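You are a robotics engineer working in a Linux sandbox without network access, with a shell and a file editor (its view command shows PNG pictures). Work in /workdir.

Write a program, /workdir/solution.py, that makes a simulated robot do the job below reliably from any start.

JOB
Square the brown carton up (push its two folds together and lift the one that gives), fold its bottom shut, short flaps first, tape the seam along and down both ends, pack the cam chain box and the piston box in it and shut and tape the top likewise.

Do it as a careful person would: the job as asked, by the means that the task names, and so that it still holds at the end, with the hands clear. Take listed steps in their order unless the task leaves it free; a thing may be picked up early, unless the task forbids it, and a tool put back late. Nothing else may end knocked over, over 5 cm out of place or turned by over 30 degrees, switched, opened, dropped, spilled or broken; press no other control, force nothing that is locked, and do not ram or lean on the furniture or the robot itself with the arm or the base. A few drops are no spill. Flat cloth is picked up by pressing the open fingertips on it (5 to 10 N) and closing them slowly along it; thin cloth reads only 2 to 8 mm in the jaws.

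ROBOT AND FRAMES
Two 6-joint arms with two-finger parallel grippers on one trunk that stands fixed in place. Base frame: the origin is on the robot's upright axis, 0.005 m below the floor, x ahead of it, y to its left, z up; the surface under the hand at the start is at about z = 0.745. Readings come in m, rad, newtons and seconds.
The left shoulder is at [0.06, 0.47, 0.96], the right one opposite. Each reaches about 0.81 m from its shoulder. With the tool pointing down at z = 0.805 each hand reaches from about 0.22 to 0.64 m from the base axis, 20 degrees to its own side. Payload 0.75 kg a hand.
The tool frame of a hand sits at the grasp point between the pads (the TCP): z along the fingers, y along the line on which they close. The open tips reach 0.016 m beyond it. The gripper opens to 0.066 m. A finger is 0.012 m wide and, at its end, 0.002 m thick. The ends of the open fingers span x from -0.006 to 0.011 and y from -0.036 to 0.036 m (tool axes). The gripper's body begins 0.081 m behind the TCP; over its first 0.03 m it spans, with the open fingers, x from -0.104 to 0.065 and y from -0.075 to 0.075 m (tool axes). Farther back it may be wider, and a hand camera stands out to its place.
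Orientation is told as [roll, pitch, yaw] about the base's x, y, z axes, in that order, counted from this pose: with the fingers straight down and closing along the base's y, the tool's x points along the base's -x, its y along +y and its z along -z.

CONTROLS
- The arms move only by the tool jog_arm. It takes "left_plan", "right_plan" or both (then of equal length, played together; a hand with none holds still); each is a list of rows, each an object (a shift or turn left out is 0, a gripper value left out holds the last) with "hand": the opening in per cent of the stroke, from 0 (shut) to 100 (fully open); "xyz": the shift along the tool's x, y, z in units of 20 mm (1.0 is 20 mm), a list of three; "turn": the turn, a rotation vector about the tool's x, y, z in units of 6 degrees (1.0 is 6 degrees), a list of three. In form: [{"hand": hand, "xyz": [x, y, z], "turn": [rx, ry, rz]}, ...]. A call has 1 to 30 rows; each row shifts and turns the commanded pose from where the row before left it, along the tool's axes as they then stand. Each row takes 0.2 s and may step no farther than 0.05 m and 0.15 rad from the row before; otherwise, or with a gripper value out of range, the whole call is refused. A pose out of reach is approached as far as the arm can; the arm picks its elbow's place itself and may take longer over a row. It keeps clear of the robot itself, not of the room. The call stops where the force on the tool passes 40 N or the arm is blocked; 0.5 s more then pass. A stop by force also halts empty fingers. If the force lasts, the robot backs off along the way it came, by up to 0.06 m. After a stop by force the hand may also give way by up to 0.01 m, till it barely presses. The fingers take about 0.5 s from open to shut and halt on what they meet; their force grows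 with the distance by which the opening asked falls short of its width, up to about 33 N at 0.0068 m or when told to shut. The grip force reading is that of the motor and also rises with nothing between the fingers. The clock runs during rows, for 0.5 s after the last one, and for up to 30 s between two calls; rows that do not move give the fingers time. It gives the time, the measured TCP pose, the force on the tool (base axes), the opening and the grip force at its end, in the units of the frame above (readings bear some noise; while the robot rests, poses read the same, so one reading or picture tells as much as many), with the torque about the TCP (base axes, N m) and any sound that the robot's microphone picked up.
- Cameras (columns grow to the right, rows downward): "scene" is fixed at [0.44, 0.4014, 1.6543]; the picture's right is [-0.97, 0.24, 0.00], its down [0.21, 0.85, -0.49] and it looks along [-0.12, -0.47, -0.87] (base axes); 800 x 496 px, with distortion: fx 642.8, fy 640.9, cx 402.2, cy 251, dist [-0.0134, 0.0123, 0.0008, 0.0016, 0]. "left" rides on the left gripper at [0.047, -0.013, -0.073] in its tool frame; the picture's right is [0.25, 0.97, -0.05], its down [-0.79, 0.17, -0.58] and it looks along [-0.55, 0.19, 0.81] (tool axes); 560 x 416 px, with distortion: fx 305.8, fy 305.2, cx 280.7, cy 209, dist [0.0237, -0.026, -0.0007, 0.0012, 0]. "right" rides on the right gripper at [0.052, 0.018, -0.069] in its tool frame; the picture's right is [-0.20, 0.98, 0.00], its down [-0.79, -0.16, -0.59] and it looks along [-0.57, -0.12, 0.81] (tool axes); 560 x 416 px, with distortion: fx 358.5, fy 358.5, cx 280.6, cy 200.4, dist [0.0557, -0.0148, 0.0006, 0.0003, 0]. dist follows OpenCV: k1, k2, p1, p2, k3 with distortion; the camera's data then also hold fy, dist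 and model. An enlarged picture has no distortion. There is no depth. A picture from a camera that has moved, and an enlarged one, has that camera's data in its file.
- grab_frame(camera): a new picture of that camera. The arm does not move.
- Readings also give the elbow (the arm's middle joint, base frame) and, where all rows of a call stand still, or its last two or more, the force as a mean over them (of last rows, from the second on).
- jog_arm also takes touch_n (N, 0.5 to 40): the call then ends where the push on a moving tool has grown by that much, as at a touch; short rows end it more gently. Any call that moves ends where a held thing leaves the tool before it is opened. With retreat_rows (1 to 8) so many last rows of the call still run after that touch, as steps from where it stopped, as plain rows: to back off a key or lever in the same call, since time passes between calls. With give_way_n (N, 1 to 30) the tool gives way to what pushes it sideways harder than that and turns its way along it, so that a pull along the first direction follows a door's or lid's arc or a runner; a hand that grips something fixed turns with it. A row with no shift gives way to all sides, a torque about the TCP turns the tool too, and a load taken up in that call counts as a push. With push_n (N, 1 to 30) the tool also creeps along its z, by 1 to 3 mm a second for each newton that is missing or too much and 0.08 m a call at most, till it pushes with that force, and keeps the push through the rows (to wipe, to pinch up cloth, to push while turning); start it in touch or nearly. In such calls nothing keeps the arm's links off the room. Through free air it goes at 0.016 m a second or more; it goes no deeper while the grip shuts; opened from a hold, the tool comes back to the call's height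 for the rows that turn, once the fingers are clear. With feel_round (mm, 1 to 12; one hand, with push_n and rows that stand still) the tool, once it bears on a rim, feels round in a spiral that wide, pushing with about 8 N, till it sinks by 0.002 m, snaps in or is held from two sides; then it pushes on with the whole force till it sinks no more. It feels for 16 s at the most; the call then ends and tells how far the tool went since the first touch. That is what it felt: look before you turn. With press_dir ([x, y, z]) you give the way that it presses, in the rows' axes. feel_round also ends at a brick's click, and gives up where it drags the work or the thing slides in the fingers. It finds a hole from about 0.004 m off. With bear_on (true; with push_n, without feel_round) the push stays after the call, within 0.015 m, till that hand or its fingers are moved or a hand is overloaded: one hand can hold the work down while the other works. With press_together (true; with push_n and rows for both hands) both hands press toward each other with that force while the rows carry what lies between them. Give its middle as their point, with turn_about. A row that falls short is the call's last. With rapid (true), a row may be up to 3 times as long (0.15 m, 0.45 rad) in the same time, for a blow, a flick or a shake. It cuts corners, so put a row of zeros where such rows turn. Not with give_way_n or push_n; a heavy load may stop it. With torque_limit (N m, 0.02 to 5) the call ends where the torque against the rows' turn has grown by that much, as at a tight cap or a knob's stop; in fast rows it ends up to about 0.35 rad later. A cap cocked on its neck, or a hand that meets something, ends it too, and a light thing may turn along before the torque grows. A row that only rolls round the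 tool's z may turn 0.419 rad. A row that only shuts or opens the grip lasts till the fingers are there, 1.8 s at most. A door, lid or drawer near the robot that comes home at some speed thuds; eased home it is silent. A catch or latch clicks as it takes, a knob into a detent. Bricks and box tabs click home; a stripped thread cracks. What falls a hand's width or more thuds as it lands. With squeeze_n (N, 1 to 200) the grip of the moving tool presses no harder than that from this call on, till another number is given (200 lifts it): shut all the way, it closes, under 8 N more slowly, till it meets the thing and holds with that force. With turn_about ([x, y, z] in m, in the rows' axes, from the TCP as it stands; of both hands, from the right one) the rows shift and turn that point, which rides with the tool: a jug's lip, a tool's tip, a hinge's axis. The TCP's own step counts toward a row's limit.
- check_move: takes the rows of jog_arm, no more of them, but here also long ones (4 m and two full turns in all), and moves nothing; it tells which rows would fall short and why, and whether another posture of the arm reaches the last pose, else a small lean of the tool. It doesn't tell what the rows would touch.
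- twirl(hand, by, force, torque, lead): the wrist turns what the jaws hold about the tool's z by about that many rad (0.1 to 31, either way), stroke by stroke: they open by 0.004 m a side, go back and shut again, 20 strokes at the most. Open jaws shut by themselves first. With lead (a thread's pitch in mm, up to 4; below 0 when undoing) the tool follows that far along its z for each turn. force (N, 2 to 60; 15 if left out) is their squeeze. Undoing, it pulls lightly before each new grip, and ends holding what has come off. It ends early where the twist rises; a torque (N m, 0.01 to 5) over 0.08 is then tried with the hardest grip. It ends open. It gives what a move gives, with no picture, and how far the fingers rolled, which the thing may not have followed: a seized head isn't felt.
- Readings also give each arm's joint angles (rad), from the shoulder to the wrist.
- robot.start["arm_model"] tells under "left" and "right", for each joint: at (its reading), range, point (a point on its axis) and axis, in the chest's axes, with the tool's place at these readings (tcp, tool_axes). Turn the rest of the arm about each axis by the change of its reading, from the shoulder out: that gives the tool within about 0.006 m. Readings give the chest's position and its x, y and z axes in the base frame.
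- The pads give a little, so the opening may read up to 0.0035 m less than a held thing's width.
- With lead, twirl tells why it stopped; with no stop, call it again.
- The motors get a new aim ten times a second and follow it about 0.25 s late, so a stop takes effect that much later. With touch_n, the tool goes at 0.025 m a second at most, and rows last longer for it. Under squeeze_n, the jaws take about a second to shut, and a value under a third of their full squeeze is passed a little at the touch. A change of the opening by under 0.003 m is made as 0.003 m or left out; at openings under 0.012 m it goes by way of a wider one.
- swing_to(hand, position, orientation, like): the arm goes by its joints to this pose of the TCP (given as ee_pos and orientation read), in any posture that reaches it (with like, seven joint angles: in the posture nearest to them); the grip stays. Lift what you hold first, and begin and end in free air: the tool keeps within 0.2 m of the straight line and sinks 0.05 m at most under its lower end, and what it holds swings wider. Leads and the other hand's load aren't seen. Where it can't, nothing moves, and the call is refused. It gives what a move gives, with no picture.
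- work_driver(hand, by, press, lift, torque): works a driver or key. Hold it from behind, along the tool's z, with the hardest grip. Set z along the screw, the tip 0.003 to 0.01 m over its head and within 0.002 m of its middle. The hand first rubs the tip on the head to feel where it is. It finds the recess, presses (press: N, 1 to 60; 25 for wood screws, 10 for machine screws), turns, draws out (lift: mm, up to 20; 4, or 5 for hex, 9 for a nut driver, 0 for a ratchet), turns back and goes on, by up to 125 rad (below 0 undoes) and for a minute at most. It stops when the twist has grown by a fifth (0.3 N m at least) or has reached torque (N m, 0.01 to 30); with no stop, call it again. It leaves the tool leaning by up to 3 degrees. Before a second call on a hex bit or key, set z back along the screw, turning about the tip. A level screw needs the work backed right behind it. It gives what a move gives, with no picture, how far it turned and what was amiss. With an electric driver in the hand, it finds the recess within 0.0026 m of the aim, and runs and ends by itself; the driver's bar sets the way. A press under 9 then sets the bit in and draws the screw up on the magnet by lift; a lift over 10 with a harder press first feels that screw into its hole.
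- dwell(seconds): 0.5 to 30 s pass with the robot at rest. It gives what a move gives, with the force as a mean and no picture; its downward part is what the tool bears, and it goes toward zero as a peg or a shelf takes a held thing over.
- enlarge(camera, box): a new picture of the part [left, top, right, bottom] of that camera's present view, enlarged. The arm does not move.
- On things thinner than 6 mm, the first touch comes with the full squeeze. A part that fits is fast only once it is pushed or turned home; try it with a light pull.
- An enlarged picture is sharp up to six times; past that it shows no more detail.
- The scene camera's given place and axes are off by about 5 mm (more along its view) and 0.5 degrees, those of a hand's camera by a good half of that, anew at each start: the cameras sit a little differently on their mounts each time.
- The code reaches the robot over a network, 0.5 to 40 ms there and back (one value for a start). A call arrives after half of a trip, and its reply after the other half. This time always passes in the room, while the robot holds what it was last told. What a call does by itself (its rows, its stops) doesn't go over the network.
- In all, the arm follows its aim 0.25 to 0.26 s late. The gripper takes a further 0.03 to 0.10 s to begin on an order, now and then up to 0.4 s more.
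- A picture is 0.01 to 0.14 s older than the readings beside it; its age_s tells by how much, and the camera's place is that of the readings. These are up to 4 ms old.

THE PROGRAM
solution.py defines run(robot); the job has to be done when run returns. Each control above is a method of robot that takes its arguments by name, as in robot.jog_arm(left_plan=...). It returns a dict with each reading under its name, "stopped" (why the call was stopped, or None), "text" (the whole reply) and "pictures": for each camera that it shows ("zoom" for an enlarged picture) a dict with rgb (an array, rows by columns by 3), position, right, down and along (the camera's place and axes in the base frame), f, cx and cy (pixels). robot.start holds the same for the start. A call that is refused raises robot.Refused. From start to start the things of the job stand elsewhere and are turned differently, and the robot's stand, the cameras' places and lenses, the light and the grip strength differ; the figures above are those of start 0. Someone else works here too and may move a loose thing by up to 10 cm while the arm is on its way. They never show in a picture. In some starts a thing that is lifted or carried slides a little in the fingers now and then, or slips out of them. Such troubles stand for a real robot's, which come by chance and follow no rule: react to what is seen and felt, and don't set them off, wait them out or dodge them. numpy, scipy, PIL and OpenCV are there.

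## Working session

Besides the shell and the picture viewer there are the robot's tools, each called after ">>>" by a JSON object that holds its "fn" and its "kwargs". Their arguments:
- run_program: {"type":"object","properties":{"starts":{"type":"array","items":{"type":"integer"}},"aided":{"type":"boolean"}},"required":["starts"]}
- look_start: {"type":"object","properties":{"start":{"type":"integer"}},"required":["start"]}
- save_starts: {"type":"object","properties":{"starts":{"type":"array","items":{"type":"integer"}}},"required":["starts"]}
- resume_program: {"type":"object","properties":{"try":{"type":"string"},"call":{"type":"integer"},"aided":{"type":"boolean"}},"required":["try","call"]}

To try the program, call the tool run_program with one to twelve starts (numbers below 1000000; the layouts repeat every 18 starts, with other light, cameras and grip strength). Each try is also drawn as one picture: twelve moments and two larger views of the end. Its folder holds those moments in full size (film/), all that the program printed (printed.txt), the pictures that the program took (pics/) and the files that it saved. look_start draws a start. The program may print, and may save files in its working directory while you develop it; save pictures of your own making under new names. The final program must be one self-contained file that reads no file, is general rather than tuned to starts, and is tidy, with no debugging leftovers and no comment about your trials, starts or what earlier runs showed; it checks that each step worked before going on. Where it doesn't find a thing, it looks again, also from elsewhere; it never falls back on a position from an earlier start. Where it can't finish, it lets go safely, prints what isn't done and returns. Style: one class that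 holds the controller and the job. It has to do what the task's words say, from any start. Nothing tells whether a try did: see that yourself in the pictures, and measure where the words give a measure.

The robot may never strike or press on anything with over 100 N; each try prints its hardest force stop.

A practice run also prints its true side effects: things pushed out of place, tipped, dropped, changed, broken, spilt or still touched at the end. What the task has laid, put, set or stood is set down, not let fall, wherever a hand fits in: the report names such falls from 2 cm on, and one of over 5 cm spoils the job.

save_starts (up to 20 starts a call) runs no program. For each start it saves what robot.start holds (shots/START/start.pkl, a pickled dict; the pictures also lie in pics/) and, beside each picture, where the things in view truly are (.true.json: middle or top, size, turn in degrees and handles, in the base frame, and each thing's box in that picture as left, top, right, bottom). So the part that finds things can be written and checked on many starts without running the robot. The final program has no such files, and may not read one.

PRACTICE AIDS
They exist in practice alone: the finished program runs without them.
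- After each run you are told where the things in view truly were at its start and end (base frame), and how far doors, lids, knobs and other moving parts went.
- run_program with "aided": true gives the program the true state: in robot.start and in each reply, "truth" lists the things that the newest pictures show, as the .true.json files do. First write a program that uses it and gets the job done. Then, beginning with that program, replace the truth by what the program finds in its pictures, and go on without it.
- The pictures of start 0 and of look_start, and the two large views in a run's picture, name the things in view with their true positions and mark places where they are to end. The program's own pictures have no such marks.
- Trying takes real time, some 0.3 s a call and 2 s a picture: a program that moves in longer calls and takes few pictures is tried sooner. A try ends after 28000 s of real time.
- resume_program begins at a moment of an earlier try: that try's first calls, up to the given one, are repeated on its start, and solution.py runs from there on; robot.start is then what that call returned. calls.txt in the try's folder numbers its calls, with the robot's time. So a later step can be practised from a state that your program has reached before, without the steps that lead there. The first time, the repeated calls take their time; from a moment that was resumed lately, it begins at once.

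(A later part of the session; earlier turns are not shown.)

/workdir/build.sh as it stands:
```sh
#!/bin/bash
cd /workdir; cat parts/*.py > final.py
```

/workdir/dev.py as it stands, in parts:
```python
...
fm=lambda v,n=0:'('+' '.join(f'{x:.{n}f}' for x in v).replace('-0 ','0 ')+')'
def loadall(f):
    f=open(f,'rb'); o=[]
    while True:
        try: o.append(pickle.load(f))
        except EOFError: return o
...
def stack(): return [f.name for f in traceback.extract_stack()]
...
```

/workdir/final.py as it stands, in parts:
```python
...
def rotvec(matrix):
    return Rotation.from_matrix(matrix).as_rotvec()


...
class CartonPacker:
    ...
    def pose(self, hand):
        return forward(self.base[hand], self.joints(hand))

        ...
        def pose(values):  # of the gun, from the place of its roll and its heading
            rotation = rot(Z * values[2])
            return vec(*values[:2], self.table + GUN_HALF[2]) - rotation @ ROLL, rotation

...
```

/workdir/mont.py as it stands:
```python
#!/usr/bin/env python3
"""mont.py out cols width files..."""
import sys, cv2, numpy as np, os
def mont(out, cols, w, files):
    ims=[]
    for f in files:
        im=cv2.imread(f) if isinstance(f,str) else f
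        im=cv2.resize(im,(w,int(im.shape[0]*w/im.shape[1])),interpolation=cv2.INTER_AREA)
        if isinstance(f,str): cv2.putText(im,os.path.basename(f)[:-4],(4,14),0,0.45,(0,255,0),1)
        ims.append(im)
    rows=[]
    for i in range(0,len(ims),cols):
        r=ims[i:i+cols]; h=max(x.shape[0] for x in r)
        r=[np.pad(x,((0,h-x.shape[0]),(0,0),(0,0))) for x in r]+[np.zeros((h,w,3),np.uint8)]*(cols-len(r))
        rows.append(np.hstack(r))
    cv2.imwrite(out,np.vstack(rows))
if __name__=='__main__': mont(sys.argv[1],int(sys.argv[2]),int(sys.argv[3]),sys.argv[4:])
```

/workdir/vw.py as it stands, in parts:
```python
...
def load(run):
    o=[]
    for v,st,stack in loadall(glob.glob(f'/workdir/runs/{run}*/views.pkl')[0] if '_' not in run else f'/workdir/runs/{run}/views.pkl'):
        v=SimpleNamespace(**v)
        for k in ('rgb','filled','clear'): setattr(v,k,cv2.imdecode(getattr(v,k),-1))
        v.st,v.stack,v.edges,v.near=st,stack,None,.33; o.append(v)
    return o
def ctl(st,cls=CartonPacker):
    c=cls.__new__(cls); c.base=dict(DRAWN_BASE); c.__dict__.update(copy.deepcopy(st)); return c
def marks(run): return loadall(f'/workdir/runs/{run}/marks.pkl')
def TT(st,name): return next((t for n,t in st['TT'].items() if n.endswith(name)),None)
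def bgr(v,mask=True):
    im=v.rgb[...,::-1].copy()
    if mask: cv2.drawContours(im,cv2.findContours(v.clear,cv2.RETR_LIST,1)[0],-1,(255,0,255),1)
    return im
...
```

View /workdir/runs/087_start60/film.png

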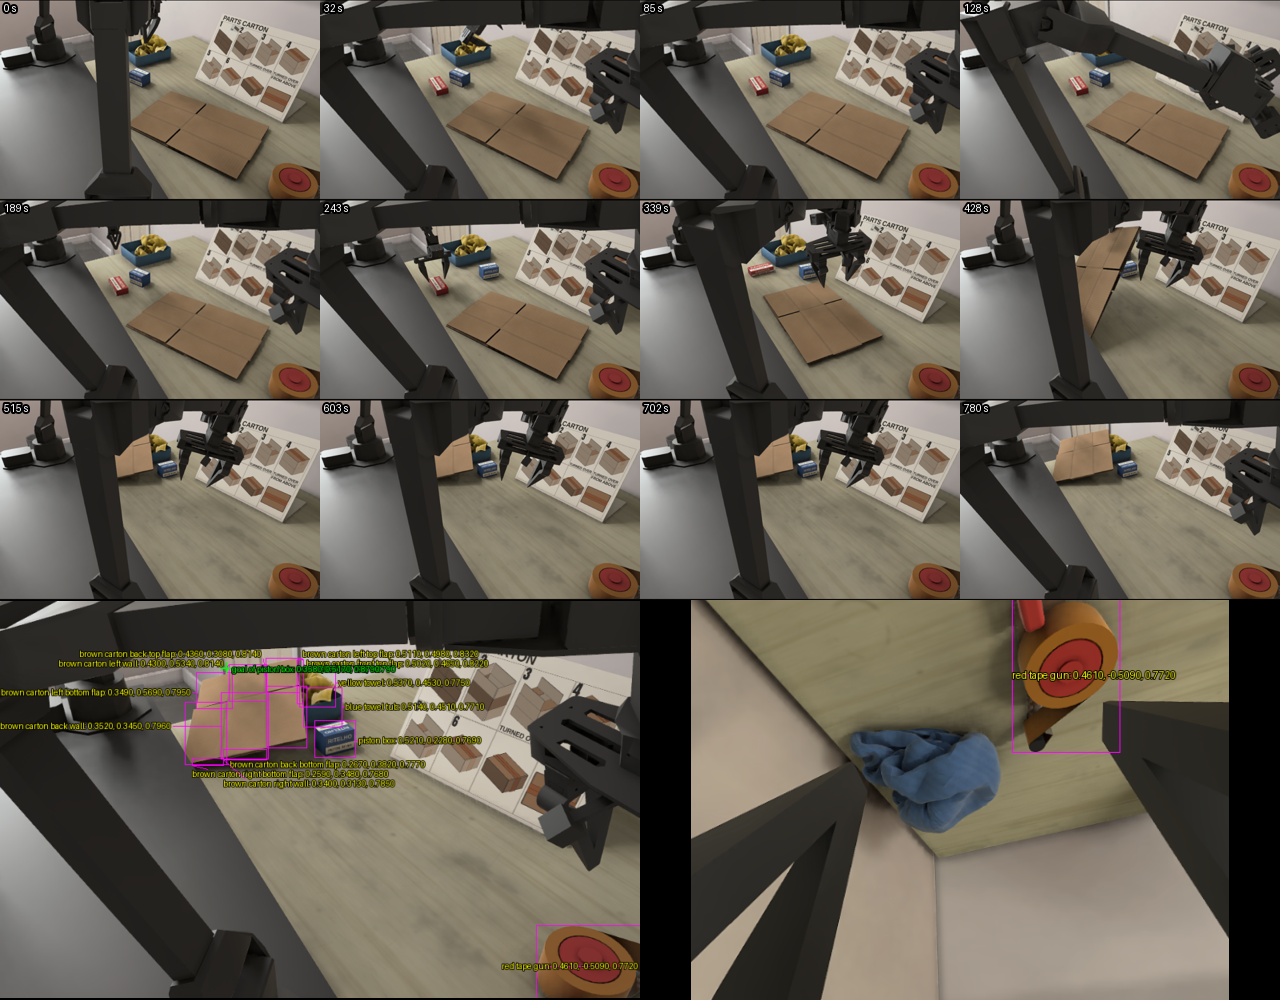

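```bash
cd /workdir; cat > t_depth.py <<'E'
"""true place of the gun's grip point in the tool frame at the marks"""
from vw import *
for f in sorted(sum((glob.glob(f'runs/{a}*/marks.pkl') for a in sys.argv[1:]),[])):
    o=[]
    for m in loadall(f):
        if m['load']['right'][0]:
            c=ctl(m,Dev); H=c.gun_in_hand; e=H[0]+H[1]@GUN_GRIP
            o.append(f"{m['reply']['right_opening']*1e3:.1f}"+(fm(e*1e3)+fm(rotvec(GUN_IN_TOOL@H[1])/D) if 'tape_seam' in m['sub'] else '')); g=m['reply']['right_grip_force']
    n=int(f.split('start')[1].split('/')[0]); print(n,f'L{n%18}',f'{g:.0f}N',*o)
E
python3 t_depth.py 080_start8 084 086 087; tail -n +5 runs/087_start62/log.txt | grep -B2 "^FAIL" | head -2 | cut -c1-600
```

```text
8 L8 33N 21.8
20 L2 21N 22.0 23.0(4 1 -3)(1 3 -6) 22.0 24.8(5 1 -3)(0 1 -13)
23 L5 22N 22.0 23.2(0 1 -3)(0 2 -5) 22.0 24.8(4 1 -2)(-1 3 -11)
26 L8 26N 22.0 22.5(8 1 -3)(1 9 -3) 22.0 22.0(4 1 -1)(0 6 -2)
28 L10 33N 21.8 21.8(3 0 -4)(0 -1 -2) 21.8 21.8(3 0 -2)(0 0 -1)
31 L13 28N 22.0 21.9(3 1 -7)(0 3 -2) 21.9 22.0(3 1 -7)(-2 4 -2)
33 L15 33N 21.8 22.1(1 0 0)(2 -1 -2) 21.8 21.9(2 0 -0)(0 4 -2)
39 L3 33N 21.6 21.8(1 1 -5)(2 -1 -2) 21.6 22.4(4 0 5)(0 4 -3)
40 L4 33N 21.8 21.6(6 0 -1)(-1 4 -2) 21.8 21.8(5 0 -3)(-2 5 -2)
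42 L6 29N 22.0 21.7(6 1 -1)(0 1 -1) 22.0 22.9(3 1 -3)(2 4 -7)
43 L7 29N 21.8 21.8(6 0 -0)(1 2 -1) 21.7 21.7(7 0 -0)(1 4 -1)
45 L9 31N 21.7 21.7(3 0 -2)(0 3 -1) 21.7 21.7(-3 0 18)(0 -3 -2)
47 L11 23N 21.9 22.3(0 0 -1)(1 -2 -3) 22.1 23.9(4 0 -2)(0 5 -9)
48 L12 33N 21.7 21.7(9 1 -3)(1 5 -2) 21.7 22.0(3 1 -3)(1 1 -2)
50 L14 33N 21.8 21.8(1 0 -1)(-1 -2 -1) 21.8 21.8(5 0 -2)(0 3 -1)
52 L16 34N 21.8 21.8(4 0 -3)(1 1 -2) 21.8 21.8 21.8(2 0 -4)(-1 -3 -2)
53 L17 33N 21.9 21.8(11 1 -3)(1 6 -1) 21.8 21.8(10 1 -4)(0 8 -1)
55 L1 23N 22.0 25.2(-3 0 -1)(2 3 -14) 21.7 23.1(5 1 -3)(1 6 -7)
8 L8 31N 21.8 21.8(-1 1 -3)(1 2 -2) 21.8 22.1(1 1 -3)(1 4 -2)
54 L0 33N 21.9 22.1(0 1 -0)(1 1 -3) 21.6 21.6(2 0 1)(-3 6 -2)
56 L2 25N 22.1 22.2(1 0 1)(2 3 -3) 21.9 22.1 22.5(4 0 -1)(1 6 -4)
57 L3 33N 21.8 21.9(0 0 -4)(2 3 -0) 21.8 21.8 21.8(3 0 -4)(-1 7 -0)
58 L4 33N 21.9 21.9(1 0 -1)(0 2 -3) 21.9 21.9(0 0 0)(0 1 -1)
59 L5 32N 21.8 21.7(4 0 -0)(0 2 -1) 21.8 21.7(7 0 -1)(0 3 -1)
60 L6 32N
61 L7 33N 21.8 21.8(-1 0 1)(2 0 -2) 21.8 21.8(1 1 -2)(1 0 -2)
62 L8 33N 21.8 21.8(6 0 -2)(0 7 -1) 21.8 21.8(2 0 -2)(0 4 -1)
63 L9 32N 21.8 21.8(-1 0 -1)(0 0 -1) 21.7 21.7(2 0 -1)(-1 3 -1)
64 L10 26N 21.8 22.4(1 0 -0)(1 -1 -3) 21.8 23.0(3 0 -2)(0 3 -6)
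67 L13 34N 21.8 21.8(2 1 -8)(3 -3 -2) 21.8 21.8(3 0 -4)(-2 5 -2)
69 L15 33N 21.8 21.8(5 0 0)(1 3 -2) 21.8 21.8(8 0 -3)(0 7 -2)
MARK take_gun @1301.8@   gun92(-3 0 0 -1) gun93  
MARK tape_seam @1391.5@   85(171 4 28)d0s6 90(138 3 -45)d1s5r 91(138 2 -28)d1s6r 92(136 0 -8)d1s5r 84(131 0 24)d1s6 86(111 1 12)d1s6r 89(-150 0 10)d-0s6rrrrrrrrrr 87(-135 0 -0) 85(-135 -3 -30)r 87(-135 -5 -47)r 81(-143 -1 -27) snap 
```

```bash
cd /workdir && python3 - <<'E'
from vw import *
V=load('087_start62'); V=[v for v in V if v.st['reply']['time_s']>1385]
print([(v.camera,round(v.st['reply']['time_s'])) for v in V[:8]])
for v in V[:30]:
    t=TT(v.st,'gun'); 
    if t['time']>1395: print(t['time'],t['centre'],t['handles'],t['yaw']); break
f=[v for v in V if 'pic' in v.stack or 'attempt' in v.stack[-5:]][0]; c=ctl(f.st); print(c.pose('right'))
mont('view/a.png',2,700,['runs/087_start62/v00_fail.png',bgr([v for v in V if v.camera=='scene' and v.st['reply']['time_s']>1420][0],False)])
E
```

```text
[('scene', 1403), ('left', 1435), ('right', 1442), ('scene', 1442), ('left', 1458), ('right', 1458), ('scene', 1458), ('right', 1506)]
1403.0 [0.712, -0.641, 0.816] [[0.698, -0.731, 0.843]] 82.0
(array([ 0.5639, -0.416 ,  1.0206]), array([[ 0.3441, -0.5283,  0.7762],
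       [-0.4741,  0.6158,  0.6293],
       [-0.8104, -0.5845, -0.0386]]))
```

View /workdir/view/a.png

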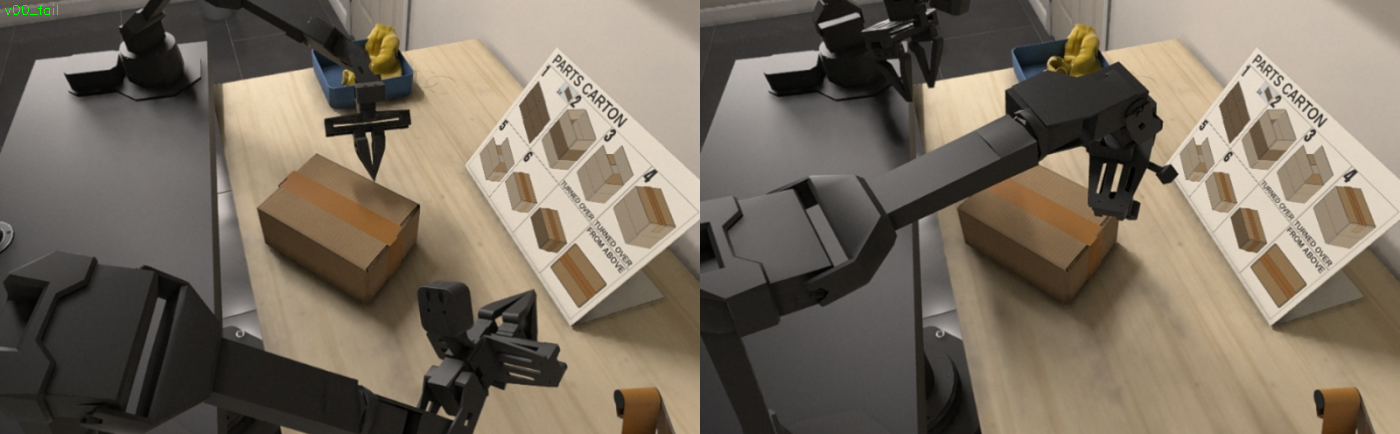

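```bash
cd /workdir; ls; wc -l parts/* final.py
```

```text
__pycache__
bak
brief.py
build.sh
ctl.py
design.py
dev.py
dry.py
ed.py
feas.py
final.py
fit.py
full.py
gauge.py
gauge2.py
gauge3.py
idf.py
idf2.py
job.py
kin.py
last.py
last.sh
launcher.py
lib.py
mont.py
parts
pics
runs
sfm.py
shots
sm.sh
solution.py
start0
t_box.py
t_box2.py
t_cal.py
t_depth.py
t_find.py
t_geo.py
t_gres.py
t_grip.py
t_grip0.py
t_map.py
t_packed.py
t_park.py
t_scene.py
t_seq.py
t_survey.py
t_sw.py
t_tape.py
t_zone.py
tab.py
view
vw.py
   242 parts/00_head.py
   274 parts/05_pictures.py
   271 parts/10_motion.py
   121 parts/15_cameras.py
   303 parts/20_vision.py
   612 parts/30_job.py
  1823 final.py
  3646 total
```

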